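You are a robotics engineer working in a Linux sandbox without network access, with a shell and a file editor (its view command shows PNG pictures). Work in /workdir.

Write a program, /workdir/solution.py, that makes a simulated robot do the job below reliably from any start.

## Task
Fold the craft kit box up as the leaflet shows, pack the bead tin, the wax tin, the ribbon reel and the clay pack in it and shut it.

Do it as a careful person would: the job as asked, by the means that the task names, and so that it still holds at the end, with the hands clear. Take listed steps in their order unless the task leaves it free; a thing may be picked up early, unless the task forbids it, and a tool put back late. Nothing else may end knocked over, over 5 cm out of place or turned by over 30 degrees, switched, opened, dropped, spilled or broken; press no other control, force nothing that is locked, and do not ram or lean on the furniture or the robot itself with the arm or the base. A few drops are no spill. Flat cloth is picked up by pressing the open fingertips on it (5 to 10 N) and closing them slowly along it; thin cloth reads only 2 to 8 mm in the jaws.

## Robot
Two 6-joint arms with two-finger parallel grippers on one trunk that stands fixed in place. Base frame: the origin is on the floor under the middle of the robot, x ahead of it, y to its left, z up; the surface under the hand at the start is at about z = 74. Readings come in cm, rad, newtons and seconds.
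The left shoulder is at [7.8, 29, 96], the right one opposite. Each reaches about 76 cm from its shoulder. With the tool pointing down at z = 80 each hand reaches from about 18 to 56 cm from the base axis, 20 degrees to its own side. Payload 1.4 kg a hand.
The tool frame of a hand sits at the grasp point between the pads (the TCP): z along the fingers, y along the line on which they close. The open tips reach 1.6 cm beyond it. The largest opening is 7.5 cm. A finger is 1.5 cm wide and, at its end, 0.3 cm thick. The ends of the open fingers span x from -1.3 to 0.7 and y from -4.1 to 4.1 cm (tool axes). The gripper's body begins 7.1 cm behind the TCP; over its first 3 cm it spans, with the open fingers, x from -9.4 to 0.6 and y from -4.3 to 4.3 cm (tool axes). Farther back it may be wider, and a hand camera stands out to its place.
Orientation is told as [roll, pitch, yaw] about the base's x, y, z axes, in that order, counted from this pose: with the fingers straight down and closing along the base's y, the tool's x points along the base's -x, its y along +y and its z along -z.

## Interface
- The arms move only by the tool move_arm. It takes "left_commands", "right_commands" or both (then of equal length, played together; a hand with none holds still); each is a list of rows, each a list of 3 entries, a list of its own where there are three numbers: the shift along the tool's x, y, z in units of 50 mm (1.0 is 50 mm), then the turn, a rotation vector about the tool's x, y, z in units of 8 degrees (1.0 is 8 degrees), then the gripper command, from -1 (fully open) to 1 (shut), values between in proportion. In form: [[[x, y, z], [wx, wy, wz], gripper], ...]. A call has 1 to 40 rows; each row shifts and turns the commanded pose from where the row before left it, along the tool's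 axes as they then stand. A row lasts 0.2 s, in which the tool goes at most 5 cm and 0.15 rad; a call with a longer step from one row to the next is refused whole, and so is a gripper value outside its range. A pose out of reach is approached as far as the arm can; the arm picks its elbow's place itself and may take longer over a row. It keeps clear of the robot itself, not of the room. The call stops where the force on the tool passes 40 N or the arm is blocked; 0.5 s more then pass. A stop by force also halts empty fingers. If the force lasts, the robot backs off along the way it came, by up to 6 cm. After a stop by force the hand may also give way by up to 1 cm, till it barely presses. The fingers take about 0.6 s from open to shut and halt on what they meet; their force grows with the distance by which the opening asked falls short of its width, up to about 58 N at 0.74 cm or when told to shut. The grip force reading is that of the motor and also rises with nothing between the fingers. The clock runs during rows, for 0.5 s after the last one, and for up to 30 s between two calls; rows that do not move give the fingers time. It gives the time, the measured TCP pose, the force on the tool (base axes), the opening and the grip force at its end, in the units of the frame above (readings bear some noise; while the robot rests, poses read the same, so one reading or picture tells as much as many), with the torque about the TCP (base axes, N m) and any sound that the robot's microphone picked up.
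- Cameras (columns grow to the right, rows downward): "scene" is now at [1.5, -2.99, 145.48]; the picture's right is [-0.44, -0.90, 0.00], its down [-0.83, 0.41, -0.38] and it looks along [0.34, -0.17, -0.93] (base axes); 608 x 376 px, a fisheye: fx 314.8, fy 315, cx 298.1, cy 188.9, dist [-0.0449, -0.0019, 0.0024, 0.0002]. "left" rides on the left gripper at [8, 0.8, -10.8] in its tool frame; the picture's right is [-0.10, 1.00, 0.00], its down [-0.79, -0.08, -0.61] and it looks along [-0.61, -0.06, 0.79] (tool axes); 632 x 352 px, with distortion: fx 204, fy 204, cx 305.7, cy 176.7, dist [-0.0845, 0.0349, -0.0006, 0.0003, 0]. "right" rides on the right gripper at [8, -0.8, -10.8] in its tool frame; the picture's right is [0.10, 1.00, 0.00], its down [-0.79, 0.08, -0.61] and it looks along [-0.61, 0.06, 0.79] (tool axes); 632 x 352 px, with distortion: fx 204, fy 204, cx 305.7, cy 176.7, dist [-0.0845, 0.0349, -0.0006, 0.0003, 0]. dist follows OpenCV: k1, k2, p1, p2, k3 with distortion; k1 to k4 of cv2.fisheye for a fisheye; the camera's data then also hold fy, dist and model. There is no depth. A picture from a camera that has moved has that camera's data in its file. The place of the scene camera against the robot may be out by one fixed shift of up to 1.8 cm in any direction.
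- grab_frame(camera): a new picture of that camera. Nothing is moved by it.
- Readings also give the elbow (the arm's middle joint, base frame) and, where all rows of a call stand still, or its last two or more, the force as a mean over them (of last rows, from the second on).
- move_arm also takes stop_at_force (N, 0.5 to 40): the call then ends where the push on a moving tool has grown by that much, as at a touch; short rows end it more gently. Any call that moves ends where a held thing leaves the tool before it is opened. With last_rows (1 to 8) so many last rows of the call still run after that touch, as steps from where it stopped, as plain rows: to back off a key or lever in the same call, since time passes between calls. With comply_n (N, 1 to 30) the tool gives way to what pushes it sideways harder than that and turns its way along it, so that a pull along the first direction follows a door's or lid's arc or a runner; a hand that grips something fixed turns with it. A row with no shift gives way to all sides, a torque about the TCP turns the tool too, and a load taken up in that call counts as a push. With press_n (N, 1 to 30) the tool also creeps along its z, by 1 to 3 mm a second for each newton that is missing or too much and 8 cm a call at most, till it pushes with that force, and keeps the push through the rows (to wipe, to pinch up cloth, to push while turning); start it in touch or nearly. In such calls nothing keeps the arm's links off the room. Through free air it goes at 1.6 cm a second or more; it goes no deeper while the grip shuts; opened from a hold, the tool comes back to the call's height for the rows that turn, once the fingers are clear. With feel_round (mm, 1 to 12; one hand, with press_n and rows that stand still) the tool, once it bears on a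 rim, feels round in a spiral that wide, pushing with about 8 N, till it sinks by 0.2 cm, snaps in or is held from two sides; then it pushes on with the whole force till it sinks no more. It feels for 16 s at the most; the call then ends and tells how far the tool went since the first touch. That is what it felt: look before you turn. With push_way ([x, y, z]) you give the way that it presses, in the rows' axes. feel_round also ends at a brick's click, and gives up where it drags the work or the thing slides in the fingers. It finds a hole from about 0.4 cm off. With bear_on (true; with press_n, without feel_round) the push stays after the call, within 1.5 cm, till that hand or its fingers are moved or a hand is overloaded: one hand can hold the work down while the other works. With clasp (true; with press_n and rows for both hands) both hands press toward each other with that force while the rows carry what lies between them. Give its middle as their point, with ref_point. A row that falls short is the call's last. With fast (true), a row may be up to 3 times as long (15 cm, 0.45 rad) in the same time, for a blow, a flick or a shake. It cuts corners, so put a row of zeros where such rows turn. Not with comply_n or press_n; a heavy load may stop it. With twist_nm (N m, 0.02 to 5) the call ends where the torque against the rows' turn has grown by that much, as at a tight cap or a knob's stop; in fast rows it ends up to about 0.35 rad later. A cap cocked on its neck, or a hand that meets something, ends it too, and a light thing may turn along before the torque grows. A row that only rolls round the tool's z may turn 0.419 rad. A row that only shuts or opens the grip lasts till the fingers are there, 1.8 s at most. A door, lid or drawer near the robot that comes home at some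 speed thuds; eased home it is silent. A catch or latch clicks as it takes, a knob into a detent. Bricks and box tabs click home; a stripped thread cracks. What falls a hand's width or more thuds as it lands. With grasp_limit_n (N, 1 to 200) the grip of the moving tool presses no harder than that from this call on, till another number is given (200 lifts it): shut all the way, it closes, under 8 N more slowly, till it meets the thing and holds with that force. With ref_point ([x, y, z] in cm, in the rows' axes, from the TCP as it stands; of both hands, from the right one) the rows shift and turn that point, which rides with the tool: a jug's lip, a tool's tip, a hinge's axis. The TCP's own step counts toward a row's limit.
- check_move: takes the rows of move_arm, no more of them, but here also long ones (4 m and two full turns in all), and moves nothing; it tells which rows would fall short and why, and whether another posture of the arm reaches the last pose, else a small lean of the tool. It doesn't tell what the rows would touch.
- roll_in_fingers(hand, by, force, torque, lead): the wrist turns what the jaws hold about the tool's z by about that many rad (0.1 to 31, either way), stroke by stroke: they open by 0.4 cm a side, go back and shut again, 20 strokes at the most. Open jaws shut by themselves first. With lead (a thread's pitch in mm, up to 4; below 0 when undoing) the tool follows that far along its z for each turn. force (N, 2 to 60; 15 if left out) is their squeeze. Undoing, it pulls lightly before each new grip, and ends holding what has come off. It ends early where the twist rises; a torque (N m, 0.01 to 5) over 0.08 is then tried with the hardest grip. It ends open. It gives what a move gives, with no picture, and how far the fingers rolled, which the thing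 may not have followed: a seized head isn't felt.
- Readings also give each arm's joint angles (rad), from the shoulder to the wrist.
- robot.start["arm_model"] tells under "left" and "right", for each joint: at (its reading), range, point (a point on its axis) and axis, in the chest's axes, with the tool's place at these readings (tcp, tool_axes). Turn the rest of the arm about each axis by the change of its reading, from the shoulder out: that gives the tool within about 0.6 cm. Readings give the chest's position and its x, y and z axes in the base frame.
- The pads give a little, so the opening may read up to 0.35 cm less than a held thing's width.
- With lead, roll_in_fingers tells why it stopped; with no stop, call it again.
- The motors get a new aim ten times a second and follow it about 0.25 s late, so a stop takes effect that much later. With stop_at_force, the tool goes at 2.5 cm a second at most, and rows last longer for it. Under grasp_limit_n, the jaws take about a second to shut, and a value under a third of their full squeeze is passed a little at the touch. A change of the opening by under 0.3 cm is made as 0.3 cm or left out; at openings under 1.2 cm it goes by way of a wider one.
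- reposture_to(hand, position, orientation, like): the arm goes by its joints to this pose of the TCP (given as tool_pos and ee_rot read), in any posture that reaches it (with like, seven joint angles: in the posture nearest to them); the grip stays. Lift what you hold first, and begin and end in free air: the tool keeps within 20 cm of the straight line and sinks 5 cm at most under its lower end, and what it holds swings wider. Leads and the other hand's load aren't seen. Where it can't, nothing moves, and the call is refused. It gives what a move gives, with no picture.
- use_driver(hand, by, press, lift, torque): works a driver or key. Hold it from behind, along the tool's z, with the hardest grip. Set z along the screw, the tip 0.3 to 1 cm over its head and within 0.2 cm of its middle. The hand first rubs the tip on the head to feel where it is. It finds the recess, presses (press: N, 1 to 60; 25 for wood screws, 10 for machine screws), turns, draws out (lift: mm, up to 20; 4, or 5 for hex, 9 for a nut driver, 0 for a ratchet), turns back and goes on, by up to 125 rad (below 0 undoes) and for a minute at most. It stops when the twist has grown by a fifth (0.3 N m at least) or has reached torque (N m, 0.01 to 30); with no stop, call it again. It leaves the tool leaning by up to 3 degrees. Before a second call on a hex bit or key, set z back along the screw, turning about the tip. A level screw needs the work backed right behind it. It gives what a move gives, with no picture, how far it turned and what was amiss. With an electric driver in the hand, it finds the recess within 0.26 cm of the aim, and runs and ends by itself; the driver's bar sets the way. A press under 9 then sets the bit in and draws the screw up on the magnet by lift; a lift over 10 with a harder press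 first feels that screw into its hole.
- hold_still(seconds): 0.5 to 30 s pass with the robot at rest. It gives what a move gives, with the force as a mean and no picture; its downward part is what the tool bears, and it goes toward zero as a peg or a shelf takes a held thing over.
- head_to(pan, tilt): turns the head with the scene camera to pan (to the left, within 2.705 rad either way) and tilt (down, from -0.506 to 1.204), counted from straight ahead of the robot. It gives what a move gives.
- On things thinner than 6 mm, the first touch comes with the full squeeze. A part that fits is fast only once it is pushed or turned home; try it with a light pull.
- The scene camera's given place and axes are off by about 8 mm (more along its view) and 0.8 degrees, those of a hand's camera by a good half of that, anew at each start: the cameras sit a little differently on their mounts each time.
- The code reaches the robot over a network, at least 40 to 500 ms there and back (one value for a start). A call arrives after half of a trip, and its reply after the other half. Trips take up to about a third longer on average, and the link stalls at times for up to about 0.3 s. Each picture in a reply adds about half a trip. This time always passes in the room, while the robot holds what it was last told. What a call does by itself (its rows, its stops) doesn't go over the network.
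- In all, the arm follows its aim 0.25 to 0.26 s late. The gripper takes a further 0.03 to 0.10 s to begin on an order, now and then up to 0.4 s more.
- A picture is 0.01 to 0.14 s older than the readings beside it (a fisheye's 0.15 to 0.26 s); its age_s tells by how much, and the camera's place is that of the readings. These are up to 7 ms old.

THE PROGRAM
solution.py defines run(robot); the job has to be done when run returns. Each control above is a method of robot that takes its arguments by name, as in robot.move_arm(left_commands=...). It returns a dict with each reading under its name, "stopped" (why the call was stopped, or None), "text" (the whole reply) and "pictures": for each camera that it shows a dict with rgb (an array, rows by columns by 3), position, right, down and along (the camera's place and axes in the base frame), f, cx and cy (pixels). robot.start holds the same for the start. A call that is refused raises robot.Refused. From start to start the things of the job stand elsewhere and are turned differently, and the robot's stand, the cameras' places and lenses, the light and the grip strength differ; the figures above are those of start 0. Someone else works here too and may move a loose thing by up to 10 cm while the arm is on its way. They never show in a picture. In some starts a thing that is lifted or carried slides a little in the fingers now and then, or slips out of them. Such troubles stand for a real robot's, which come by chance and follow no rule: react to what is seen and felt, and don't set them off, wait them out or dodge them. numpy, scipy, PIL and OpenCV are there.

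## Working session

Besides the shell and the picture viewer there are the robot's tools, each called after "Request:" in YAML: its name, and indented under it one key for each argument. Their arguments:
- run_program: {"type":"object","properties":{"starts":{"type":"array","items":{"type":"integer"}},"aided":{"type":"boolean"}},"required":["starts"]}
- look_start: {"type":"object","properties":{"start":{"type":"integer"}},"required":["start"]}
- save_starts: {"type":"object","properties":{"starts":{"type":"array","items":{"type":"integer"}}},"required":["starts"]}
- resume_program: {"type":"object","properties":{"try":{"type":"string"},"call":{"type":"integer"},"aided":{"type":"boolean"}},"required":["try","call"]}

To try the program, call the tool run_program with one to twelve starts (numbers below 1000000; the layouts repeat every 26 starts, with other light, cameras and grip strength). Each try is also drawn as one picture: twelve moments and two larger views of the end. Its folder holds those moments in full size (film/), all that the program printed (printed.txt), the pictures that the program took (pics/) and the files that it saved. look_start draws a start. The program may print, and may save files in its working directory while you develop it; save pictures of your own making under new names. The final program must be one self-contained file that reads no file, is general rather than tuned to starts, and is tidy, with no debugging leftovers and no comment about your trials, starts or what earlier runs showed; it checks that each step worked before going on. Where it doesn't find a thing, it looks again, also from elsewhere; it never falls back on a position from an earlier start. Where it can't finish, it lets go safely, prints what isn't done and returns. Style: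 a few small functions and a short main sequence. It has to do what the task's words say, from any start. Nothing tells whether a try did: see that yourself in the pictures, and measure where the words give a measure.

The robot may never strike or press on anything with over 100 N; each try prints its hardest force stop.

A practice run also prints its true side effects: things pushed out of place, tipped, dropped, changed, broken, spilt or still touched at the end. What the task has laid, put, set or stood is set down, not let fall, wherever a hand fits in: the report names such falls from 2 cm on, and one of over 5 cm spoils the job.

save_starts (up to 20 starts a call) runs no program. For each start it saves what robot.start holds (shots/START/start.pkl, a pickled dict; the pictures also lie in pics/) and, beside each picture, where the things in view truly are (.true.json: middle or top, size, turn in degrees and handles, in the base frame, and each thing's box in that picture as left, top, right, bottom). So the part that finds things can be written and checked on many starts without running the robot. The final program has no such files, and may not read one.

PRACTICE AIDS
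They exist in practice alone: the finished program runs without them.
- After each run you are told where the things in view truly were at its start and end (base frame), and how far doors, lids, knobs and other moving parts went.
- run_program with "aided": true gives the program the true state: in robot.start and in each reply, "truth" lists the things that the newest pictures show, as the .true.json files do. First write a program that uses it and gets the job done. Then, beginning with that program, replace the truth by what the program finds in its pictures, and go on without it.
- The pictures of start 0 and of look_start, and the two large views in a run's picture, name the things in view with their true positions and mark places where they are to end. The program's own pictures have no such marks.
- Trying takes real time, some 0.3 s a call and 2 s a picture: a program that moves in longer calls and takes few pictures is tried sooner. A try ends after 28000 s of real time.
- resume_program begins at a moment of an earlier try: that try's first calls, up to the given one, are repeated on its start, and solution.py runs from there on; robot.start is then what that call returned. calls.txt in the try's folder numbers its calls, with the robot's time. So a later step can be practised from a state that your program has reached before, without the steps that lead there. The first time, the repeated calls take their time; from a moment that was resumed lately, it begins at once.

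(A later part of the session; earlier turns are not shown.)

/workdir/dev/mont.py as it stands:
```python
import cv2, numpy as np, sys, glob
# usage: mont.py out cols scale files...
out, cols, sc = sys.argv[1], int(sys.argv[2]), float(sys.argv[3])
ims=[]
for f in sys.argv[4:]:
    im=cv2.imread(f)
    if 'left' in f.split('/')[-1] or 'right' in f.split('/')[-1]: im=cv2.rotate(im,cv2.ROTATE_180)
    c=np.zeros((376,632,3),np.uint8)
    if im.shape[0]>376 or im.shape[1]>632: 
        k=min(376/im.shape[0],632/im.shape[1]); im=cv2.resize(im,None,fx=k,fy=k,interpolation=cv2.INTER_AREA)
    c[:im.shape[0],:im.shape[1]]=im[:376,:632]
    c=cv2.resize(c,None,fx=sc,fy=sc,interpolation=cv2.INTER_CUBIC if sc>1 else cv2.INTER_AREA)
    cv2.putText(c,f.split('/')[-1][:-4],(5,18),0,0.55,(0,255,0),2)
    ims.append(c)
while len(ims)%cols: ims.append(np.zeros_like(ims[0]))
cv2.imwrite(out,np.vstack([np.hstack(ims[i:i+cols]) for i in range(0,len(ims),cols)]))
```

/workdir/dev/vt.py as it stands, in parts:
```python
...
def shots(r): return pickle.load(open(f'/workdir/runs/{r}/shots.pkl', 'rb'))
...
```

```bash
cd /workdir; cat dev/p5_5pack.py dev/p5_6shut.py dev/p6_main.py
```

```text
# ---------------------------------------------------------------- packing

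# A supply's hue beside the tray's grey (log of red over green and of green over blue), how far down its flank has that hue,
# its length and width, and the grip that it bears.
Supply = namedtuple('Supply', 'name hue flank length width grip')
SUPPLIES = [Supply('bead tin', (0, 0), 0, 4.8, 4.8, 9), Supply('wax tin', (0.18, 0.52), 1.6, 4.2, 4.2, 9),
            Supply('ribbon reel', (0.42, -0.07), 0.6, 5, 5, 9), Supply('clay pack', (0.43, 0.34), 1.6, 5.6, 3.8, 5)]
SLOTS = [(3.5, 3.4), (3.5, -3.4), (-2.6, 3.4), (-2.6, -3.4)]
CELL, DRAW = 0.2, 3.9


def grid(half):
    return np.dstack(np.meshgrid(*[np.arange(-half, half + CELL / 2, CELL)] * 2, 0)[:3])


def stencil(supply, yaw, slant):
    """Weights that add up the supply's top and flank, as seen at this slant, and take off a band round them."""
    u, v, _ = np.moveaxis(np.abs([(grid(6) + depth * slant) @ turn(2, yaw) for depth in np.linspace(0, supply.flank, 3)]), -1, 0)
    out = np.hypot(u, v) - supply.width / 2 if supply.length == supply.width else np.maximum(u - supply.length / 2, v - supply.width / 2)
    inside, band = out.min(0) < -0.1, np.abs(out.min(0) - 0.5) < 0.5
    return (inside / inside.sum() - band / band.sum()).astype(np.float32)


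def find_supply(view, grey, supply, around, span):
    """How clearly a supply shows near a place, and a frame that lies where and as it does."""
    points = grid(span + 4) + vec(around.x, around.y, TABLE + 2.2)
    red, green, blue = np.moveaxis(np.log(view.sample(points, cv2.GaussianBlur(view.rgb, (0, 0), 0.7)) + 10) - grey, -1, 0)
    tolerance = 0.33 if any(supply.hue) else np.minimum(0.03 + (red + green + blue) / 5, 0.3)
    like = np.clip(tolerance - np.hypot(red - green - supply.hue[0], green - blue - supply.hue[1]), 0, 0.22).astype(np.float32)
    for operation, size in ((cv2.MORPH_CLOSE, 9), (cv2.MORPH_TOPHAT, 37)):
        like = cv2.morphologyEx(like, operation, cv2.getStructuringElement(cv2.MORPH_ELLIPSE, (size, size)))
    like *= view.sample(points, view.unhidden(margin=-0.3))
    yaws = range(0, 180 if supply.length > supply.width else 1, 10)
    slant = np.clip((around.origin - view.eye) / (view.eye[2] - TABLE - 1.3), -1.3, 1.3) * (1, 1, 0)
    scores = np.array([cv2.filter2D(like, -1, stencil(supply, yaw, slant)) for yaw in yaws]) * (np.linalg.norm(grid(span + 4), axis=-1) < span)
    turned, *cell = np.unravel_index(scores.argmax(), scores.shape)
    return scores.max(), Box(*points[tuple(cell)][:2], yaws[turned])


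def beside(points, spots):
    """How far points are from supplies that lie at these spots."""
    return np.min([np.maximum(np.hypot(points[..., 0] - x, points[..., 1] - y) - 2.5, points[..., 2] - TABLE - 2.2) for x, y in [(0, 999), *spots]], 0)


def astride(u, v, z, pitch, heading, width, push=0):
    """Jaws round a supply that lies at u, v, their ends so far over its ground."""
    x = np.interp(pitch, (-30, 0, 45), (-1.3, -0.5, 0.7))
    low = max((corner - x) * np.sin(np.radians(pitch)) for corner in (-1.3, 0.7))
    return Box(0, 0, 0).way(vec(u, v, z + low + 0.35), pose(pitch, heading=heading), width, (0, 0, -push), vec(x, 0, 1.6))


def pickings(supply, avoid):
    """From a place with a good view down to a supply, and up again."""
    options, oblong = [], supply.length > supply.width
    for heading, (pitch, short) in product(range(0, 360, 15), [*product((-25, -12, 0, 10, 20, 30, 38, 45), [0]), *[(45, 1)] * oblong]):
        askew, endwise = oblong * abs((heading + 45) % 90 - 45), oblong and 45 < heading % 180 < 135
        if askew + short <= 15 * (not endwise):
            back = -turn(2, heading)[:2, 0]
            ways = [astride(*max(pitch - 20, 0) / 4 * back, 8 + max(pitch, 0) / 10, min(pitch, 32), heading, OPEN)]
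            ways += [astride(*(short + z * max(pitch, 0) / 130) * back, z, pitch, heading, OPEN, push) for z, push in ((4, 0), (0, 2.5), (4, 0))]
            options.append((abs(pitch - 10) / 4 + askew + 12 * endwise + 15 * short, ways, (pitch, supply.length if endwise else supply.width)))
    return Moves(options, avoid, tray=False)


def layings(box, supply, pick, free):
    """From above the box down to a free slot, and up again; the hand is pitched much as it was when it took the supply."""
    (held, size), options = pick.notes, []
    headings = [a for a in range(0, 360, 15) if supply.length == supply.width or abs((a + 45) % 90 - 45) <= 15]
    for slot, heading, pitch in product(free, headings, held + np.arange(-24, 17, 8)):
        steps = (8, 0, 0), (0, 0, 3), (0, size + 0.8, 1), (8, size + 0.8, 0)
        askew = (supply.length > supply.width) * (heading % 90 > 0)
        options.append((abs(pitch - held) ** 2 / 30 + 8 * askew, [astride(*slot, z, pitch, heading, width, push) for z, width, push in steps], slot))
    return Moves(options, lambda balls: np.minimum(box.distance(balls, WALLS), beside(balls, set(SLOTS) - set(free))), sides=(pick.arm.side,))


def tray_hooks(heading):
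    """Shut fingers inside the tray's rim draw it against this heading."""
    rim = 9.8 / np.abs(turn(2, heading)[:2, 0]).max()
    steps = (2, 9, 0, 0), (2, 0, 0, 3), (0, 0, 1.5, 3), (-DRAW, 0, 3, 3), (1 - DRAW, 1, 0, 0), (1 - DRAW, 6, 0, 0)
    return Moves([(pitch / 4, [astride(*(inside - rim) * turn(2, heading)[:2, 0], z, pitch, heading, 0)._replace(force=turn(2, heading) @ vec(-pull, 0, -push))
                               for inside, z, pull, push in steps], None) for pitch in (15, 25, 35)], tray=False)


class Packer:
    """Takes the supplies into the box one by one."""

    def __init__(self, job):
        self.job, self.rig, self.greys, self.free, self.drawn = job, job.rig, {}, list(SLOTS), False
        self.spots = dict.fromkeys(SUPPLIES, Box(*job.room.tray))

    def sighted(self, view, supply, span):
        """Looks for a supply round where it was; tells whether it is there."""
        floor = put(self.job.room.tray, np.array(list(product(range(-8, 9, 2), range(-8, 9, 2), [TABLE + 0.4]))))
        colours = view.sample(floor[None], view.rgb)[0][view.sample(floor[None], view.unhidden(self.job.box.rim()))[0] > 0.9]
        if len(colours) >= 30:
            self.greys[view.camera] = np.log(np.median(colours, 0) + 10)
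        grey = self.greys.get(view.camera, self.greys.get('scene'))
        score, spot = find_supply(view, grey, supply, self.spots[supply], span) if grey is not None else (0, None)
        if score > 0.09:
            self.spots[supply] = spot
        return score > 0.09

    def seek(self, supplies):
        """Finds supplies with one camera after the other, ever farther from where they were."""
        for arm in self.rig.arms:
            self.job.park(arm)
        for span, camera in product((10, 18, 32), ('scene', 'right', 'left')):
            view = self.job.sight.view(camera)
            if not (supplies := [supply for supply in supplies if not self.sighted(view, supply, span)]):
                return
        raise Failed(f'the {supplies[0].name} was not found')

    def picks(self, supply):
        """The good plans for taking a supply, one for each arm and pitch, the cheapest first."""
        spot, box = self.spots[supply], self.job.box
        others = [(other.x, other.y) for other in self.spots.values() if other is not spot]
        others += [box.world((*slot, 0))[:2] for slot in SLOTS if slot not in self.free]
        world = lambda balls: spot.world(balls - TABLE * Z)
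        moves = pickings(supply, lambda balls: np.minimum(box.distance(world(balls), WALLS), beside(world(balls), others)))
        plans = sorted((plan.crowded() for arm in self.rig.arms for plan in moves.plans(arm, [spot], self.job.room, 40)), key=lambda plan: plan.cost)
        return [plan for i, plan in enumerate(plans)
                if plan.cost < plans[0].cost + 20 and not any(other.arm is plan.arm and other.notes == plan.notes for other in plans[:i])]

    def plan_carry(self, supply, picks):
        """The pick that goes best with laying the supply into the box, and the plan for that."""
        box, shape = self.job.box, self.job.box.moved()
        lays = [layings(shape, supply, pick, self.free) for pick in picks]
        costs = [pick.cost + min(lay.best([pick.arm], [box], self.job.room).cost, 30 + max(20 - pick.notes[0], 0)) for pick, lay in zip(picks, lays)]
        spread = shape.folded(front=0, back=0, **dict.fromkeys(SIDES.values(), 0))
        return picks[np.argmin(costs)], *self.job.arrange(lays[np.argmin(costs)], shapes=[spread], content=20)

    def draw_tray(self, spot):
        """Draws the tray a little nearer, to bring its far corner within reach."""
        room, self.drawn = self.job.room, True
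        arm = min(self.rig.arms, key=lambda arm: np.hypot(spot.x - 6, spot.y - 30 * arm.side))
        heading = np.degrees(np.arctan2(spot.y - 30 * arm.side, spot.x - 6))
        plan = tray_hooks(heading - room.tray[2]).best([arm], [Box(*room.tray)], room)
        self.job.park(self.rig.other(arm))
        self.job.travel(arm, plan.at(Box(*room.tray))[0]._replace(width=OPEN))
        if (tray := find_tray(self.job.sight.view(arm.name), room.tray[:, None] + np.outer((3, 3, 9), (-1, 1)))) is not None:
            room.tray = tray
        arm.go(*plan.at(Box(*room.tray)), step=0.8)
        room.tray = room.tray - DRAW * turn(2, heading)[:, 0]

    def pick_up(self, supply, plan):
        """Looks from close by and takes a supply; gives the ways that led to it, or None if it has moved or is missed."""
        arm, before = plan.arm, self.spots[supply]
        self.job.park(self.rig.other(arm))
        self.job.travel(arm, plan.at(before)[0])
        if not self.sighted(self.job.sight.view(arm.name), supply, 3):
            return None
        spot = self.spots[supply]
        turned = (spot.yaw - before.yaw + 90) % 180 - 90
        if abs(turned) > 30:
            return None
        _, *ways = plan.at(Box(spot.x, spot.y, before.yaw + turned))
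        arm.go(*ways[:2], step=1.3)
        if not self.holds(arm, supply, plan.notes[1]):
            return self.job.let_go(arm)
        return ways

    def holds(self, arm, supply, size):
        arm.grip(0, supply.grip, still=4)
        return abs(arm.width() - size) < 0.8

    def lay_down(self, supply, plan, size, source):
        """Tells whether the supply has got into its slot; if it cannot, it is put back."""
        arm = plan.arm
        for attempt in range(3):
            with suppress(Halted):
                arm.go(lifted(source[2]._replace(width=0) if attempt == 0 else arm.way, 4), step=1.3)
                _, down, opened, up = self.job.approach(plan, berth=3.5)
                arm.go(down, step=1.2)
                if arm.miss()[2] > -1.2 - 0.4 * attempt and arm.width() > size - 0.8:
                    arm.go(opened, step=9, still=2)
                    arm.go(up, step=1.5)
                    return True
            if not self.holds(arm, supply, size):
                self.spots[supply] = Box(*arm.point()[:2], 0)
                return False
        self.job.travel(arm, source[0]._replace(width=0), berth=3.5)
        arm.go(source[1]._replace(width=0), source[1], source[2])
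        return False

    def pack(self, supply):
        for _ in range(8):
            try:
                spot, picks = self.spots[supply], self.picks(supply)
                inside, far = self.job.box.local(spot.origin)[:2], np.hypot(spot.x - 6, abs(spot.y) - 30) > 61
                if picks[0].cost > 60 and np.abs(inside).max() < 7:
                    return self.free.remove(min(self.free, key=lambda slot: np.linalg.norm(inside - slot)))
                if picks[0].cost > 35 and far and not self.drawn and np.abs(within(self.job.room.tray, spot.origin)).max() < 10:
                    self.draw_tray(spot)
                elif picks[0].cost > 500:
                    raise Failed(f'the {supply.name} is out of reach')
                else:
                    pick, lay = self.plan_carry(supply, picks)
                    if (source := self.pick_up(supply, pick)) and self.lay_down(supply, lay, pick.notes[1], source):
                        return self.free.remove(lay.notes)
            except Halted:
                self.job.withdraw()
            self.seek(self.spots)
        raise Failed(f'the {supply.name} is not packed')


def pack_supplies(job):
    packer = Packer(job)
    packer.seek(SUPPLIES)
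    while packer.spots:
        supply = min(packer.spots, key=lambda supply: packer.picks(supply)[0].cost - 4 * (supply.length - supply.width))
        packer.pack(supply)
        del packer.spots[supply]
    job.room.heap = 0.5


# ---------------------------------------------------------------- shutting the lid

# The creases of the back and of the lid, how far from its crease the lid is pushed (beyond 14: by its edge), and how hard.
SWING = [(45, 0, 15, 0.3), (60, 1, 15, 0.5), (75, 3, 15, 0.8), (88, 6, 15, 1), (90, 18, 11.5, 1.5), (90, 32, 9, 2), (90, 45, 7, 2.5), (90, 58, 7, 3)]
# The creases of the lid and of the tuck, and the pushes on them.
TUCK_IN = [(58, 42, 3, 0), (58, 52, 3, 1.5), (58, 68, 3, 3), (59, 85, 3.5, 4.5), (61, 104, 4, 5), (66, 106, 4, 5), (72, 106, 5, 5),
           (77, 106, 12, 5), (83, 106, 16, 4)]
# The corners of the shut fingers at their end and a little behind it.
END, FLANK = (np.array(list(product((x, 0.7), (-y, y), [z]))) for x, y, z in ((-1.3, 0.3, 1.6), (-3.7, 0.85, -0.8)))


def swing(box):
    """The rows of SWING from where the lid stands."""
    back, lid = box.angles['back'], box.angles['lid']
    rows = [(max(row[0], back), max(row[1], min(lid, 58)), *row[2:]) for row in SWING if sum(row[:2]) > min(back + lid + 5, 140)]
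    return [(back, lid, rows[0][2], 0)] + rows


def lid_push(shape, r, push, R):
    """The flank of the shut fingers pushes the lid by its edge or its tuck, or their end pushes its face."""
    at, normal = shape.on('lid', 12.45 + min(r, 14.3), 0, -CARD / 2), shape.frame('lid')[0][:, 2]
    corners, towards = (FLANK, vec(-1, 0, 0)) if r > 14 else (END, normal)
    if r > 14:
        u, _, z = shape.on('tuck', 30.8, 0) - at
        at[0] += max(u + z * overhang(R), 0)
    return Box(0, 0, 0).way(at, R, 0, push * normal, corners[np.argmax(corners @ (R @ DOWN).T @ towards)])


def overhang(R):
    return 0.23 * abs(R[0, 1]) - R[0, 2] / R[2, 2]


def lid_pushes(box):
    rows = swing(box) + [(90, lid, 7, push) for lid, _, push, _ in TUCK_IN[:1] * 2 + TUCK_IN] + [(90, 90, 9, 16)]
    shapes, options = [(box.folded(back=back, lid=lid), r, push) for back, lid, r, push in rows], []
    for heading, pitch, first, last in product(range(-90, 91, 30), (-12, 0, 12, 24), (-15, 0, 15), (0, 12, 24)):
        turns = turn(1, np.interp([sum(row[:2]) for row in rows], (45, 130), (first, last))) @ pose(pitch, heading=heading)
        ways = [lid_push(*shape, R) for shape, R in zip(shapes, turns)]
        start = ways[0]._replace(at=ways[0].at + vec(2.5, 0, 0))
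        cost = 60 * max(overhang(turns[0]) - 0.25, 0) + 0.15 * (abs(pitch) + abs(last - 12))
        options.append((cost, [start._replace(at=start.at + 8 * Z), start] + ways, (heading, pitch, first, last)))
    return Moves(options)


def tuck_guides(box):
    """Shut fingers keep the box from sliding while the lid swings up, and then steer the tuck in behind the front wall."""
    edges = [(box.folded(back=90, lid=lid, tuck=tuck).on('tuck', 30.8, 0, -CARD / 2), push) for lid, tuck, _, push in TUCK_IN]
    aside = (-12, edges[0][0][2] - 1.6, 22, 0)
    steps = [(-11, 11, 22, 0), (-10, 3.6, 35, 0)] + [(-8.2, 3.6, 35, 0)] * len(swing(box)) + [(-12, 4, 35, 0), aside]
    steps += [(min(u - 0.3, -5.7), max(z - 1.6, 5.4), 22, push) for (u, _, z), push in edges] + [aside]
    return Moves([(abs(slant) / 5, [box.way(vec(u, 0, z), turn(1, -lean) @ turn(0, slant) @ turn(2, 90 * flip), 0, (push, 0, 0))
                                    for u, z, lean, push in steps], (flip, slant)) for flip, slant in product((1, -1), range(-30, 31, 10))], abreast=True)


def shut_lid(job):
    def work():
        shape, tucking = job.box.moved(), len(TUCK_IN) + 1
        guide, push = job.arrange(lid_pushes(shape), helper=tuck_guides(shape))
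        guide.arm.go(*job.approach(guide)[1:3], grasp_limit_n=200)
        push.arm.go(*job.approach(push, alone=False)[1:-tucking])
        job.sight.expect(job.box.folded(back=90, lid=58), place=0.6, back=4, lid=8, tuck=8)
        job.look(guide.arm, push.arm)
        guiding, pushing = guide.at(job.box), push.at(job.box)
        job.sight.expect(guesses=[dict(back=58, lid=48, tuck=60), dict(back=90, lid=75, tuck=100), dict(back=90, lid=89, tuck=92)],
                         place=0.6, back=5, lid=6, tuck=6)
        guide.arm.go(*guiding[-tucking - 2:-tucking])
        job.rig.play({guide.arm: guiding[-tucking:-1], push.arm: pushing[-tucking:-1]}, step=0.7)
        guide.arm.go(guiding[-2]._replace(force=np.zeros(3)), guiding[-1])
        push.arm.go(pushing[-1], still=3)
        push.arm.go(lifted(pushing[-1], 0), lifted(pushing[-1], 16))
        for arm in job.rig.arms:
            job.park(arm)

    job.complete('the lid is not shut', lambda: job.box.angles['back'] + job.box.angles['lid'] > 173, work, 5)


def run(robot):
    job = Job(robot)
    try:
        job.survey()
        raise_flaps(job, SIDES.values(), 86)
        fold_ears(job)
        fold_front(job)
        crease_back(job)
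        raise_flaps(job, ('left wing', 'right wing'), 90)
        raise_flap(job, 'tuck', 38)
        set_down(job)
        pack_supplies(job)
        shut_lid(job)
    except (Failed, Halted) as trouble:
        print(f'The job is not done: {trouble}; the steps after that were left out.')
        if job.room:
            job.withdraw()
```

```bash
cd /workdir; cat dev/devlib.py dev/x3.py dev/mk.sh dev/logs.sh
```

```text
import pickle, time, functools
LOG = open('log.txt', 'w'); CALLS = open('moves.txt', 'w'); T = {}; SHOTS = []; G = type('G', (), dict(n=0, moved=0, job=None, old={}, old2={}, pics=[], t0=time.time()))
def say(*a): print(*[round(float(x), 1) if isinstance(x, (float, np.floating)) else x for x in a], file=LOG, flush=True)
def note_truth(r):
    for t in r.get('truth', []): T[t['name']] = dict(t, when=G.n)
_call = Rig.call
def dev_call(s, control, **a):
    r = _call(s, control, **a); note_truth(r); G.n += 1; G.moved = G.n
    for arm in getattr(s, 'arms', ()):
        if arm.name + '_commands' in a:
            (p, R), (p0, R0) = arm.reading(), arm.aim
            print(G.n, arm.name[0], 'rows', len(a[arm.name + '_commands']), 't%.1f' % r['time_s'], 'at', fmt(arm.point(arm.way.off)), 'miss', fmt(arm.point(arm.way.off) - arm.way.at), 'lead', fmt(p0 - p), '%.0f deg' % np.degrees(Rotation.from_matrix(R.T @ R0).magnitude()),
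                  'want', fmt(arm.way.force, 0), 'F', fmt(arm.read('ft_force'), 0), 'w%.1f/%.1f' % (arm.width(), arm.way.width), 'g%.0f' % arm.read('grip_force'), state(G.old2), file=CALLS, flush=True)
    if hasattr(s, 'arms') and G.job and G.job.room and control == 'move_arm':
        d = apart(*[x.balls()[0] for x in s.arms])
        if d < 0.5: say('   APART', G.n, d)
    if r['stopped']: say('   STOP', G.n, r['stopped'][:120])
    for l in r['text'].lower().split('\n'):
        if any(x in l for x in ('sound', 'heard', 'click', 'thud', 'micro', 'short', 'reach', 'body')) and l[:40] != (r['stopped'] or '').lower()[:40]: say('   TEXT', G.n, l[:170])
    return r
Rig.call = dev_call
def dev_picture(s, camera):
    x = s.robot.grab_frame(camera=camera); note_truth(x); G.n = getattr(G, 'n', 0) + 1; return x['pictures'][camera]
Rig.picture = dev_picture
def fmt(v, p=1): return ','.join('%.*f' % (p, x) for x in v)
def state(old=G.old):
    if 'craft kit box' not in T: return ''
    b = true_box(T); new = {k: round(v) for k, v in b.angles.items() if abs(v - old.get(k, 0)) >= 1.5}; old.update(new)
    return '[%.1f %.1f y%d%s] ' % (b.x, b.y, b.yaw, ' t%d' % b.tilt if b.tilt else '') + ' '.join('%s%d' % (SHORT[k], v) for k, v in new.items())
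def log(arm, tag=''):
    b, w = G.job.box.folded(tilt=0), arm.way
    say('  %s %s at %s err %s F %s w%.1f |' % (tag, arm.name[0], fmt(b.local(arm.point(w.off))), fmt((arm.point(w.off) - w.at) @ b.R), fmt(arm.read('ft_force') @ b.R, 0), arm.width()), state())
def raw(b): return (b.x, b.y, b.yaw, b.angles, b.tilt)
_update = Sight.update
def dev_update(s, views):
    pre = (raw(s.box), s.errors.copy(), s.doubt.copy()); guesses = s.guesses; ok = _update(s, views); n = len(SHOTS)
    SHOTS.append(dict(views=[(v.camera, v.picture, v.pivots, v.turns, v.balls) for v in views], pre=pre, guesses=guesses, T=dict(T), ok=ok, box=raw(s.box), errors=s.errors, cp=snapshot(G.job)))
    for v in views: cv2.imwrite('look%03d%s.jpg' % (n, v.camera[0]), draw(s.box, v, 1))
    if 'craft kit box' in T:
        b = true_box(T); bad = {SHORT[k]: '%d/%d' % (s.box.angles[k], v) for k, v in b.angles.items() if abs(s.box.angles[k] - v) > (6 if 'ear' not in k or v > 0 else 15) and any(NAMES.get(m[14:], m[14:]) == k and t['when'] >= G.moved for m, t in T.items())}
        off = vec(s.box.x - b.x, s.box.y - b.y, s.box.yaw - b.yaw, s.box.tilt - b.tilt)
        if not ok or bad or abs(off[2:]).max() > 4 or abs(off[:2]).max() > 2.2: say('   look', n, ''.join(v.camera[0] for v in views), ok, fmt(off), bad)
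    elif not ok: say('   look', n, ''.join(v.camera[0] for v in views), ok)
    return ok
Sight.update = dev_update
_arrange = Job.arrange
def dev_arrange(s, *a, **k):
    t = time.time(); plans = _arrange(s, *a, **k); t = time.time() - t
    if max(p.cost for p in plans) > 15 or len(plans) > 1: say('   plans', *['%s%.0f:%s' % (p.arm.name[0], p.cost, str(p.notes).replace(' ', '')[:30]) for p in plans])
    return plans
Job.arrange = dev_arrange
_slide = Job.slide
def dev_slide(s, plan, goal):
    b = s.box; _slide(s, plan, goal); say('   slide %s%.0f' % (plan.arm.name[0], plan.cost), *[fmt((x.x, x.y, x.yaw), 0) for x in (b, goal, s.box)])
Job.slide = dev_slide
_look = Job.look
def dev_look(s, *a, **k):
    _look(s, *a, **k)
    if getattr(G, 'tag', None): say(G.tag, 'c%d t%d' % (G.n, s.rig.reply['time_s']), '#%d' % (len(SHOTS) - 1), state() or ' '.join('%s%d' % (SHORT[n], x) for n, x in s.box.angles.items() if abs(x) > 2)); G.tag = None
Job.look = dev_look
def traced(name):
    f = globals()[name]
    def g(*a, **k):
        r = f(*a, **k); G.tag = (getattr(G, 'tag', None) or '') + ' ' + name; return r
    globals()[name] = g
_withdraw = Job.withdraw
def dev_withdraw(s):
    import sys; say('   HALTED c%d' % G.n, str(sys.exc_info()[1])[:20]); _withdraw(s)
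Job.withdraw = dev_withdraw
def dump(): pickle.dump(SHOTS, open('shots.pkl', 'wb'))
def snapshot(job):
    s = job.sight
    return dict(n=G.n, box=raw(job.box), errors=s.errors, doubt=s.doubt, fingers={k: list(v) for k, v in s.fingers.items()}, room=job.room and job.room.__dict__, T=dict(T))
def checkpoint(job, name):
    pickle.dump(dict(snapshot(job), stage=name), open('cp_%s.pkl' % name, 'wb'))
    say('== %s c%d t%d real %d' % (name, G.n, job.rig.reply['time_s'], time.time() - G.t0))
def begin(robot, cp=None):
    job = G.job = Job(robot); note_truth(robot.start)
    if cp is None:
        job.survey(); say('room', job.room.tray, job.room.leaflet, state())
    else:
        import base64; c = pickle.loads(base64.b64decode(cp[min(cp, key=lambda t: abs(t - robot.start['time_s']))])); s = job.sight; s.box, s.errors, s.doubt, s.fingers = Box(*c['box']), c['errors'], c['doubt'], c['fingers']
        job.room = Room.__new__(Room); job.room.__dict__ = c['room']; T.update({k: v for k, v in c['T'].items() if k not in T}); G.n = c['n']; G.stage = c.get('stage')
        for arm in job.rig.arms:
            e = s.errors[CAMERAS[arm.name]]; arm.offsets, arm.shift = np.radians(e[:6]), e[6:]; arm.anchor()
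    return job
def guarded(f):
    def run(robot):
        try: f(robot)
        except (Failed, Halted) as e: say('FAILED', e)
        finally:
            if G.job and getattr(G, 'quiet', True): G.job.rig.picture('scene'); say('last', state())
            dump(); say('end real %d' % (time.time() - G.t0))
    return run
for n in ('catch', 'overfold', 'lock', 'tip'): traced(n)
_pe = push_ear
def push_ear(job, ear, plan, guesses):
    t = ' %s %s' % (SHORT[ear], 'press' if plan.ways[0].width else 'sweep'); G.tag = None
    ap = job.approach
    def approach(*a, **k):
        w = ap(*a, **k); G.tag = t; return w
    job.approach = approach
    try: _pe(job, ear, plan, guesses)
    finally: del job.approach
def item(name):
    t = T.get(name)
    return '' if not t else 'true %s y%d' % (fmt(t['centre']), t.get('yaw', 0) % 180)
_sg = Packer.sighted
def sg(s, view, supply, span):
    ok = _sg(s, view, supply, span); b = s.spots[supply]; t = T.get(supply.name)
    if view not in G.pics: G.pics.append(view); cv2.imwrite('seek%03d%s.jpg' % (G.n, view.camera[0]), view.picture['rgb'][..., ::-1]); SHOTS.append(dict(seek=G.n, view=(view.camera, view.picture, view.pivots, view.turns, view.balls), errors=s.job.sight.errors, T=dict(T), tray=s.job.room.tray, box=raw(s.job.box)))
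    if not ok or span < 5 or t and np.hypot(b.x - t['centre'][0], b.y - t['centre'][1]) > 2: say('   sighted', G.n, view.camera, supply.name, span, ok, fmt((b.x, b.y, b.yaw)), item(supply.name))
    return ok
Packer.sighted = sg
_pu, _ld, _dt = Packer.pick_up, Packer.lay_down, Packer.draw_tray
def pu(s, supply, plan):
    r = _pu(s, supply, plan); say(' pick c%d' % G.n, supply.name, '%s%.0f' % (plan.arm.name[0], plan.cost), plan.notes, bool(r), 'w%.1f' % plan.arm.width()); return r
def ld(s, supply, plan, *a):
    r = _ld(s, supply, plan, *a); say(' lay c%d' % G.n, supply.name, plan.notes, r); return r
def dt(s, spot): _dt(s, spot); say(' draw c%d' % G.n, s.job.room.tray)
Packer.pick_up, Packer.lay_down, Packer.draw_tray = pu, ld, dt
def pack_all(job):
    pack_supplies(job)
    if 'craft kit box' in T:
        for arm in job.rig.arms: job.park(arm)
        job.rig.picture('scene'); b = true_box(T); say('   items', *[fmt(b.local(vec(*T[x.name]['centre']))) for x in SUPPLIES if x.name in T])
def shut(job):
    cp = job.complete
    def complete(what, done, work, tries):
        def w(): work(); G.tag = ' shut'
        cp(what, done, w, tries)
    job.complete = complete; shut_lid(job)
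STEPS = dict(sides=lambda job: raise_flaps(job, SIDES.values(), 86), ears=fold_ears, front=fold_front, back=crease_back,
             wings=lambda job: raise_flaps(job, ('left wing', 'right wing'), 90), tuck=lambda job: raise_flap(job, 'tuck', 38), down=set_down, pack=pack_all, shut=shut)
@guarded
def run(robot):
    job = begin(robot, CP); names = list(STEPS)
    for n in names[names.index(G.stage) + 1 if CP else 0:]: STEPS[n](job); checkpoint(job, n)
#!/bin/bash
# mk.sh exp.py [checkpoint.pkl ...]
cd /workdir/dev; cat p[0-5]_*.py truth.py devlib.py > ../solution.py; x=$1; shift; cd /workdir
python3 - "$@" >> solution.py <<'PY'
import sys, base64, pickle, os
cps = {}
for f in sys.argv[1:]:
    d = open(f, 'rb').read(); n = pickle.loads(d)['n']; run = os.path.dirname(f)
    t = [float(l.split()[1]) for l in open(run + '/calls.txt') if l.split()[0] == str(n)][0]
    cps[t] = base64.b64encode(d).decode(); print('resume', os.path.basename(run), n, t, file=sys.stderr)
print('CP=%r' % (cps or None))
PY
cat dev/$x >> solution.py; python3 -m py_compile solution.py
#!/bin/bash
# logs.sh [run number] : logs of all starts of a run
cd /workdir; n=${1:-$(ls runs | tail -1 | cut -c1-3)}
for d in runs/${n}_*; do echo "##### $d"; cut -c1-${2:-220} $d/log.txt; grep -A12 Traceback $d/printed.txt | tail -6; done; date
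```

```bash
cd /workdir; cat dev/truth.py; grep -v "   look" runs/058_start12/log.txt | cut -c1-200
```

```text
np.set_printoptions(legacy="1.25", precision=1, suppress=True, linewidth=200)
NAMES = {'front wall': 'front', 'wall top': 'top', 'inner wall': 'inner', 'back wall': 'back', 'left lid wing': 'left wing', 'right lid wing': 'right wing', 'lid flap': 'tuck'}
SHORT = {'front': 'F', 'top': 'T', 'inner': 'I', 'right side': 'RS', 'left side': 'LS', 'right front ear': 'rfe', 'left front ear': 'lfe', 'right back ear': 'rbe', 'left back ear': 'lbe', 'back': 'B', 'lid': 'L', 'left wing': 'lw', 'tuck': 'tk', 'right wing': 'rw', 'base': 'b'}
def true_box(T):
    b = T['craft kit box']; t = b['tilt'] if b['tilt'] > 2 else 0
    return Box(*(vec(*b['centre']) - turn(2, b['yaw'] + 90) @ vec(7.65 * (1 - np.cos(np.radians(t))) + .15*np.sin(np.radians(t)), 0, 0))[:2], (b['yaw'] + 270) % 360 - 180, {NAMES.get(n[14:], n[14:]): x['now'] - t * (n[14:] == 'back wall') for n, x in T.items() if 'now' in x}, t)
def draw(box, view, k=1, text=''):
    im = cv2.resize(view.picture['rgb'][..., ::-1], None, fx=k, fy=k, interpolation=cv2.INTER_CUBIC)
    pts, out, panel, rim = seen_edges(box.frames(), view)
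    for p, r in zip(view.pixels(pts), rim): cv2.circle(im, tuple(int(x) for x in np.round(((p + .5) * k - .5) * 8)), 7, (255, 0, 0) if r else (0, 200, 0), -1, cv2.LINE_AA, 3)
    cv2.putText(im, text, (5, 20), 0, .6, (0, 255, 0), 2); return im
room [ 35.  -20.7  52.3] [ 53.5  48.4 -15.9] [42.0 11.6 y9] 
   plans l23:(-4,1,0)
 catch c21 t36 #2 [42.1 11.8 y8] RS14
   plans l21:(-4,1,0)
 catch c32 t62 #4 [42.2 12.1 y8] RS27
   plans l18:(-4,1,-10)
 catch c43 t87 #6 [42.3 12.1 y7] RS64
   slide r0 41,12,7 46,9,-13 45,11,-12
 overfold c61 t125 #10 [46.3 10.4 y-12] RS49
 catch c72 t148 #12 [46.4 10.4 y-11] RS76
 overfold c81 t167 #14 [46.5 10.6 y-12] RS81 rfe-6 rbe-6
   slide r0 45,10,-11 43,9,-41 43,9,-42
 catch c101 t216 #18 [44.2 9.1 y-42] LS14
 catch c112 t243 #20 [43.9 8.5 y-42] LS28
 catch c123 t267 #22 [43.9 8.4 y-42] LS66
 overfold c132 t285 #24 [43.4 7.8 y-41] LS73
 overfold c141 t303 #26 [43.2 7.5 y-41] LS77 lfe-2 lbe-2
 overfold c150 t321 #28 [42.9 7.1 y-41] LS80 lfe-4 lbe-4
== sides c150 t321 real 475
   plans l0:(1,82) r13:(0,15,120,(15,15)) r4:(0,-10)
 rbe sweep c160 t342 #31 [42.8 7.0 y-40] LS85 RS73 rbe78
 rbe press c166 t355 #33 [42.8 7.0 y-40] RS76 rbe88
   slide l0 42,7,-40 49,9,20 49,8,19
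   plans l0:(1,82) r11:(330,15,0,(30,30)) r4:(0,40)
 rfe sweep c188 t398 #39 [50.1 8.6 y19] RS71 rfe69
 rfe press c194 t412 #41 [50.1 8.6 y19] RS80 rfe84
   plans r4:(-1,67) l15:(270,15,300,(30,30)) l17:(0,0)
 lfe sweep c209 t445 #45 [50.2 8.5 y19] LS65 lfe70 RS69
 lfe press c215 t461 #47 [50.6 8.6 y18] LS63
   plans r2:(-1,82) l16:(0,0)
 lfe press c230 t487 #51 [51.1 8.6 y16] RS85
   plans r2:(-1,82) l16:(0,0)
 lfe press c245 t513 #55 [51.4 8.5 y14] 
   slide r26 50,8,14 31,3,24 32,4,23
   plans r3:(-1,67) l36:(0,15,0,(30,30)) l4:(0,-20)
 lbe sweep c267 t566 #61 [32.7 3.9 y23] LS71 lbe80 RS69
 lbe press c273 t579 #63 [32.7 3.9 y23] LS77 lbe88
== ears c277 t583 real 973
   slide r0 32,4,23 46,6,-27 46,7,-27
   plans r2:(-1,87) l30:(1,0,-20,30)
 lock c328 t671 #70 [47.5 6.6 y-28] F90 T77 I102 LS89 lfe90 RS89 rfe90
== front c328 t671 real 1124
   slide r0 47,6,-28 49,0,-58 49,0,-58
   plans r42:(-1,87)
 tip c343 t705 #74 [49.6 0.0 y-59] B30 RS91
== back c343 t705 real 1184
   slide r2 49,-0,-59 31,21,-29 31,21,-32
 catch c362 t751 #78 [32.4 21.3 y-29] B24 RS88 rw25
 catch c373 t780 #80 [32.2 21.0 y-29] rw69
 overfold c382 t803 #82 [32.1 21.1 y-29] rw93
   slide l2 31,21,-29 31,21,-39 31,21,-39
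   STOP 392 stopped in row 11 (left hand): the force on the tool passed its limit at 40 N (the readings are from after the stop); th
   HALTED c392 stopped in row 11 (l
   plans l18:(0,-1,10)
   STOP 403 stopped in row 7 (left hand): the arm was blocked; the commanded pose is now the measured one
   HALTED c403 stopped in row 7 (le
   STOP 404 stopped (left hand): the held thing left the tool; the commanded pose is now the measured one
   plans l17:(0,-1,10)
 catch c419 t897 #90 [32.4 21.3 y-44] lw49
 catch c430 t923 #92 [32.5 21.5 y-44] lw92
== wings c430 t923 real 1501
   slide l18 32,21,-45 31,18,-55 31,18,-55
 catch c449 t967 #96 [32.3 17.7 y-54] tk27
 catch c460 t996 #98 [32.5 17.5 y-55] tk57
== tuck c460 t996 real 1590
== down c460 t996 real 1590
   sighted 462 scene bead tin 10 False 35.0,-20.7,52.3 true 23.5,-25.9,75.3 y164
   sighted 463 right bead tin 10 False 35.0,-20.7,52.3 true 23.5,-25.9,75.3 y164
   sighted 464 left bead tin 10 False 35.0,-20.7,52.3 true 23.5,-25.9,75.3 y164
   slide l0 31,17,-54 34,12,-44 34,12,-44
   sighted 475 right clay pack 3 True 34.0,-19.5,170.0 true 35.3,-19.3,75.3 y165
 pick c477 clay pack r0 (10, 3.8) True w3.8
 lay c483 clay pack (3.5, -3.4) True
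   sighted 485 right wax tin 3 True 31.6,-28.9,0.0 true 32.8,-28.5,75.3 y165
 pick c487 wax tin r0 (10, 4.2) True w4.1
 lay c493 wax tin (-2.6, -3.4) True
   sighted 496 left ribbon reel 3 True 25.2,-17.1,0.0 true 26.1,-16.7,75.3 y165
 pick c498 ribbon reel l14 (38, 5) True w4.9
   STOP 500 stopped in row 11 (left hand): the held thing left the tool; the commanded pose is now the measured one
 lay c501 ribbon reel (-2.6, 3.4) False
   sighted 505 left ribbon reel 3 False 34.0,-2.5,0.0 true 34.9,-2.7,74.9 y3
 pick c505 ribbon reel l2 (0, 5) False w7.5
   sighted 509 left ribbon reel 3 True 34.2,-3.1,0.0 true 34.9,-2.7,74.9 y3
 pick c511 ribbon reel l1 (10, 5) True w5.0
 lay c517 ribbon reel (-2.6, 3.4) True
   slide l0 34,12,-44 34,9,-44 35,9,-43
   plans r24:(3.5,3.4)
   sighted 527 right bead tin 3 True 21.8,-26.3,0.0 true 23.5,-26.0,75.3 y164
 pick c529 bead tin r48 (-25, 4.8) True w4.6
   TEXT 531 right hand out of reach, approached as far as the arm can: row 35 (row 35: joint 4 at its end (1 is at the shoulder); short by 1.1 cm and 0.07 rad)
 lay c538 bead tin (3.5, 3.4) True
   items 2.8,1.9,1.2 -3.2,-3.7,1.2 -3.2,3.0,1.2 4.6,-3.9,1.2
== pack c540 t1190 real 1779
   slide r0 35,9,-42 43,3,-72 42,3,-71
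   plans l4:(1,20) r4:(90,12,0,24)
 shut c566 t1263 #124 [43.5 4.2 y-70] B87 L88 tk90 lbe94
== shut c566 t1263 real 1866
last [43.5 4.2 y-70] 
end real 1867
```

```bash
cd /workdir; cat dev/vt.py | head -60; python3 - <<'E'
import pickle
S=pickle.load(open('runs/058_start12/shots.pkl','rb'))
old=None
for i,s in enumerate(S):
    T=s['T']; k=[n for n in T if 'tray' in n]
    if k:
        t=T[k[0]]; c=(tuple(round(x,1) for x in t['centre'][:2]),round(t['yaw']))
        if c!=old: print(i,s.get('cp',{}).get('n'),t['when'],c); old=c
E
```

```text
import glob,pickle,sys,time,json
for f in sorted(glob.glob('/workdir/dev/p[0-5]_*.py')): exec(compile(open(f).read(),f,'exec'))
exec(open('/workdir/dev/truth.py').read())
class Replay(Rig):
    def __init__(s, r): s.reply = r; s.arms = s.left, s.right = Arm(s, 'left'), Arm(s, 'right')
    def picture(s, camera): return s.P if hasattr(s, 'P') else s.reply['pictures'][camera]
    def at(s, shot): s.reply, s.P = shot['r'], shot['P']; return shot['camera']
def start(st): return pickle.load(open(f'/workdir/shots/{st}/start.pkl','rb'))
LAY=pickle.load(open('/workdir/tmp/lay.pkl','rb'))
def sheet(ims, cols, f='tmp/a.png'):
    h, w = ims[0].shape[:2]; ims = [cv2.resize(i, (w, h)) for i in ims]; ims += [ims[0] * 0] * (-len(ims) % cols)
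    cv2.imwrite(f, np.vstack([np.hstack(ims[i:i + cols]) for i in range(0, len(ims), cols)]))
def shots(r): return pickle.load(open(f'/workdir/runs/{r}/shots.pkl', 'rb'))
def views_of(s): return [View(*v[:4], np.vstack([np.pad(h, ((0, len(RADII) - len(h)), (0, 0)), constant_values=999) for h in np.split(v[4], 2)])) for v in s['views']]
def sight_of(s):
    g = Sight(type('R', (), dict(arms=()))); g.box, g.errors, g.doubt = Box(*s['pre'][0]), *s['pre'][1:]; g.guesses = s['guesses']; return g
0 10 9 ((34.5, -20.0), -38)
58 257 256 ((29.4, -22.7), -15)
106 480 477 ((29.4, -22.6), -15)
108 490 487 ((29.5, -22.6), -15)
110 None 502 ((29.5, -22.7), -15)
```

```bash
cd /workdir; awk '$1>=243 && $1<=258' runs/058_start12/moves.txt | cut -c1-190; python3 - <<'E'
import pickle
S=pickle.load(open('runs/058_start12/shots.pkl','rb'))
for i in range(52,60): print(i,S[i]['cp']['n'],[v[0] for v in S[i]['views']])
E
python3 dev/mont.py tmp/a.png 2 1 runs/058_start12/look055s.jpg runs/058_start12/look058s.jpg runs/058_start12/look057r.jpg runs/058_start12/look058r.jpg 2>&1 | tail -1; ls runs/058_start12/look05[5-8]*
```

```text
243 l rows 15 t513.6 at 35.1,12.4,82.0 miss -0.1,-0.3,0.0 lead 0.3,-0.2,1.0 1 deg want 0,0,0 F -0,-0,-0 w6.0/6.0 g0 [51.4 8.5 y14] lfe70
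246 r rows 9 t517.7 at 48.1,-1.8,81.7 miss -0.2,0.1,-0.5 lead -0.3,-0.4,0.9 1 deg want 0,0,0 F 3,2,-0 w3.0/3.0 g0 [51.4 8.5 y14] RS81
250 l rows 9 t526.8 at 28.9,27.7,98.0 miss -0.1,-0.3,0.0 lead 0.1,0.2,0.8 1 deg want 0,0,0 F -0,-0,-0 w6.0/6.0 g0 [51.4 8.5 y14] 
251 r rows 6 t528.7 at 52.5,-1.0,81.1 miss -0.5,-0.2,-0.8 lead 0.5,0.2,1.5 3 deg want 0,0,0 F 1,0,-0 w4.0/4.0 g0 [51.4 8.5 y14] 
253 r rows 9 t532.1 at 54.3,0.2,76.4 miss -0.2,-0.1,-0.1 lead -0.3,-0.1,-1.4 1 deg want 0,0,0 F -1,-1,3 w0.2/0.0 g52 [51.6 8.4 y14] RS85
254 r rows 19 t536.5 at 36.7,-3.8,76.6 miss 0.3,0.4,0.2 lead -0.4,-0.2,0.3 2 deg want 0,0,0 F 1,2,-1 w0.2/0.0 g52 [32.8 3.8 y23] 
255 r rows 8 t538.9 at 33.8,-5.6,81.7 miss -0.1,0.2,0.1 lead -0.6,-0.5,-0.0 1 deg want 0,0,0 F 1,0,-0 w3.0/3.0 g0 [32.7 3.8 y23] RS81
258 r rows 25 t546.8 at 37.9,-5.0,81.8 miss -0.7,-0.2,-0.4 lead 0.4,-0.0,-0.7 1 deg want 0,0,0 F -1,1,-0 w4.0/4.0 g0 [32.7 3.8 y23] 
52 234 ['left', 'right', 'scene']
53 237 ['right']
54 241 ['left']
55 245 ['left', 'scene']
56 249 ['left', 'right', 'scene']
57 252 ['right']
58 257 ['right', 'scene']
59 259 ['right']
runs/058_start12/look055l.jpg
runs/058_start12/look055s.jpg
runs/058_start12/look056l.jpg
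runs/058_start12/look056r.jpg
runs/058_start12/look056s.jpg
runs/058_start12/look057r.jpg
runs/058_start12/look058r.jpg
runs/058_start12/look058s.jpg
```

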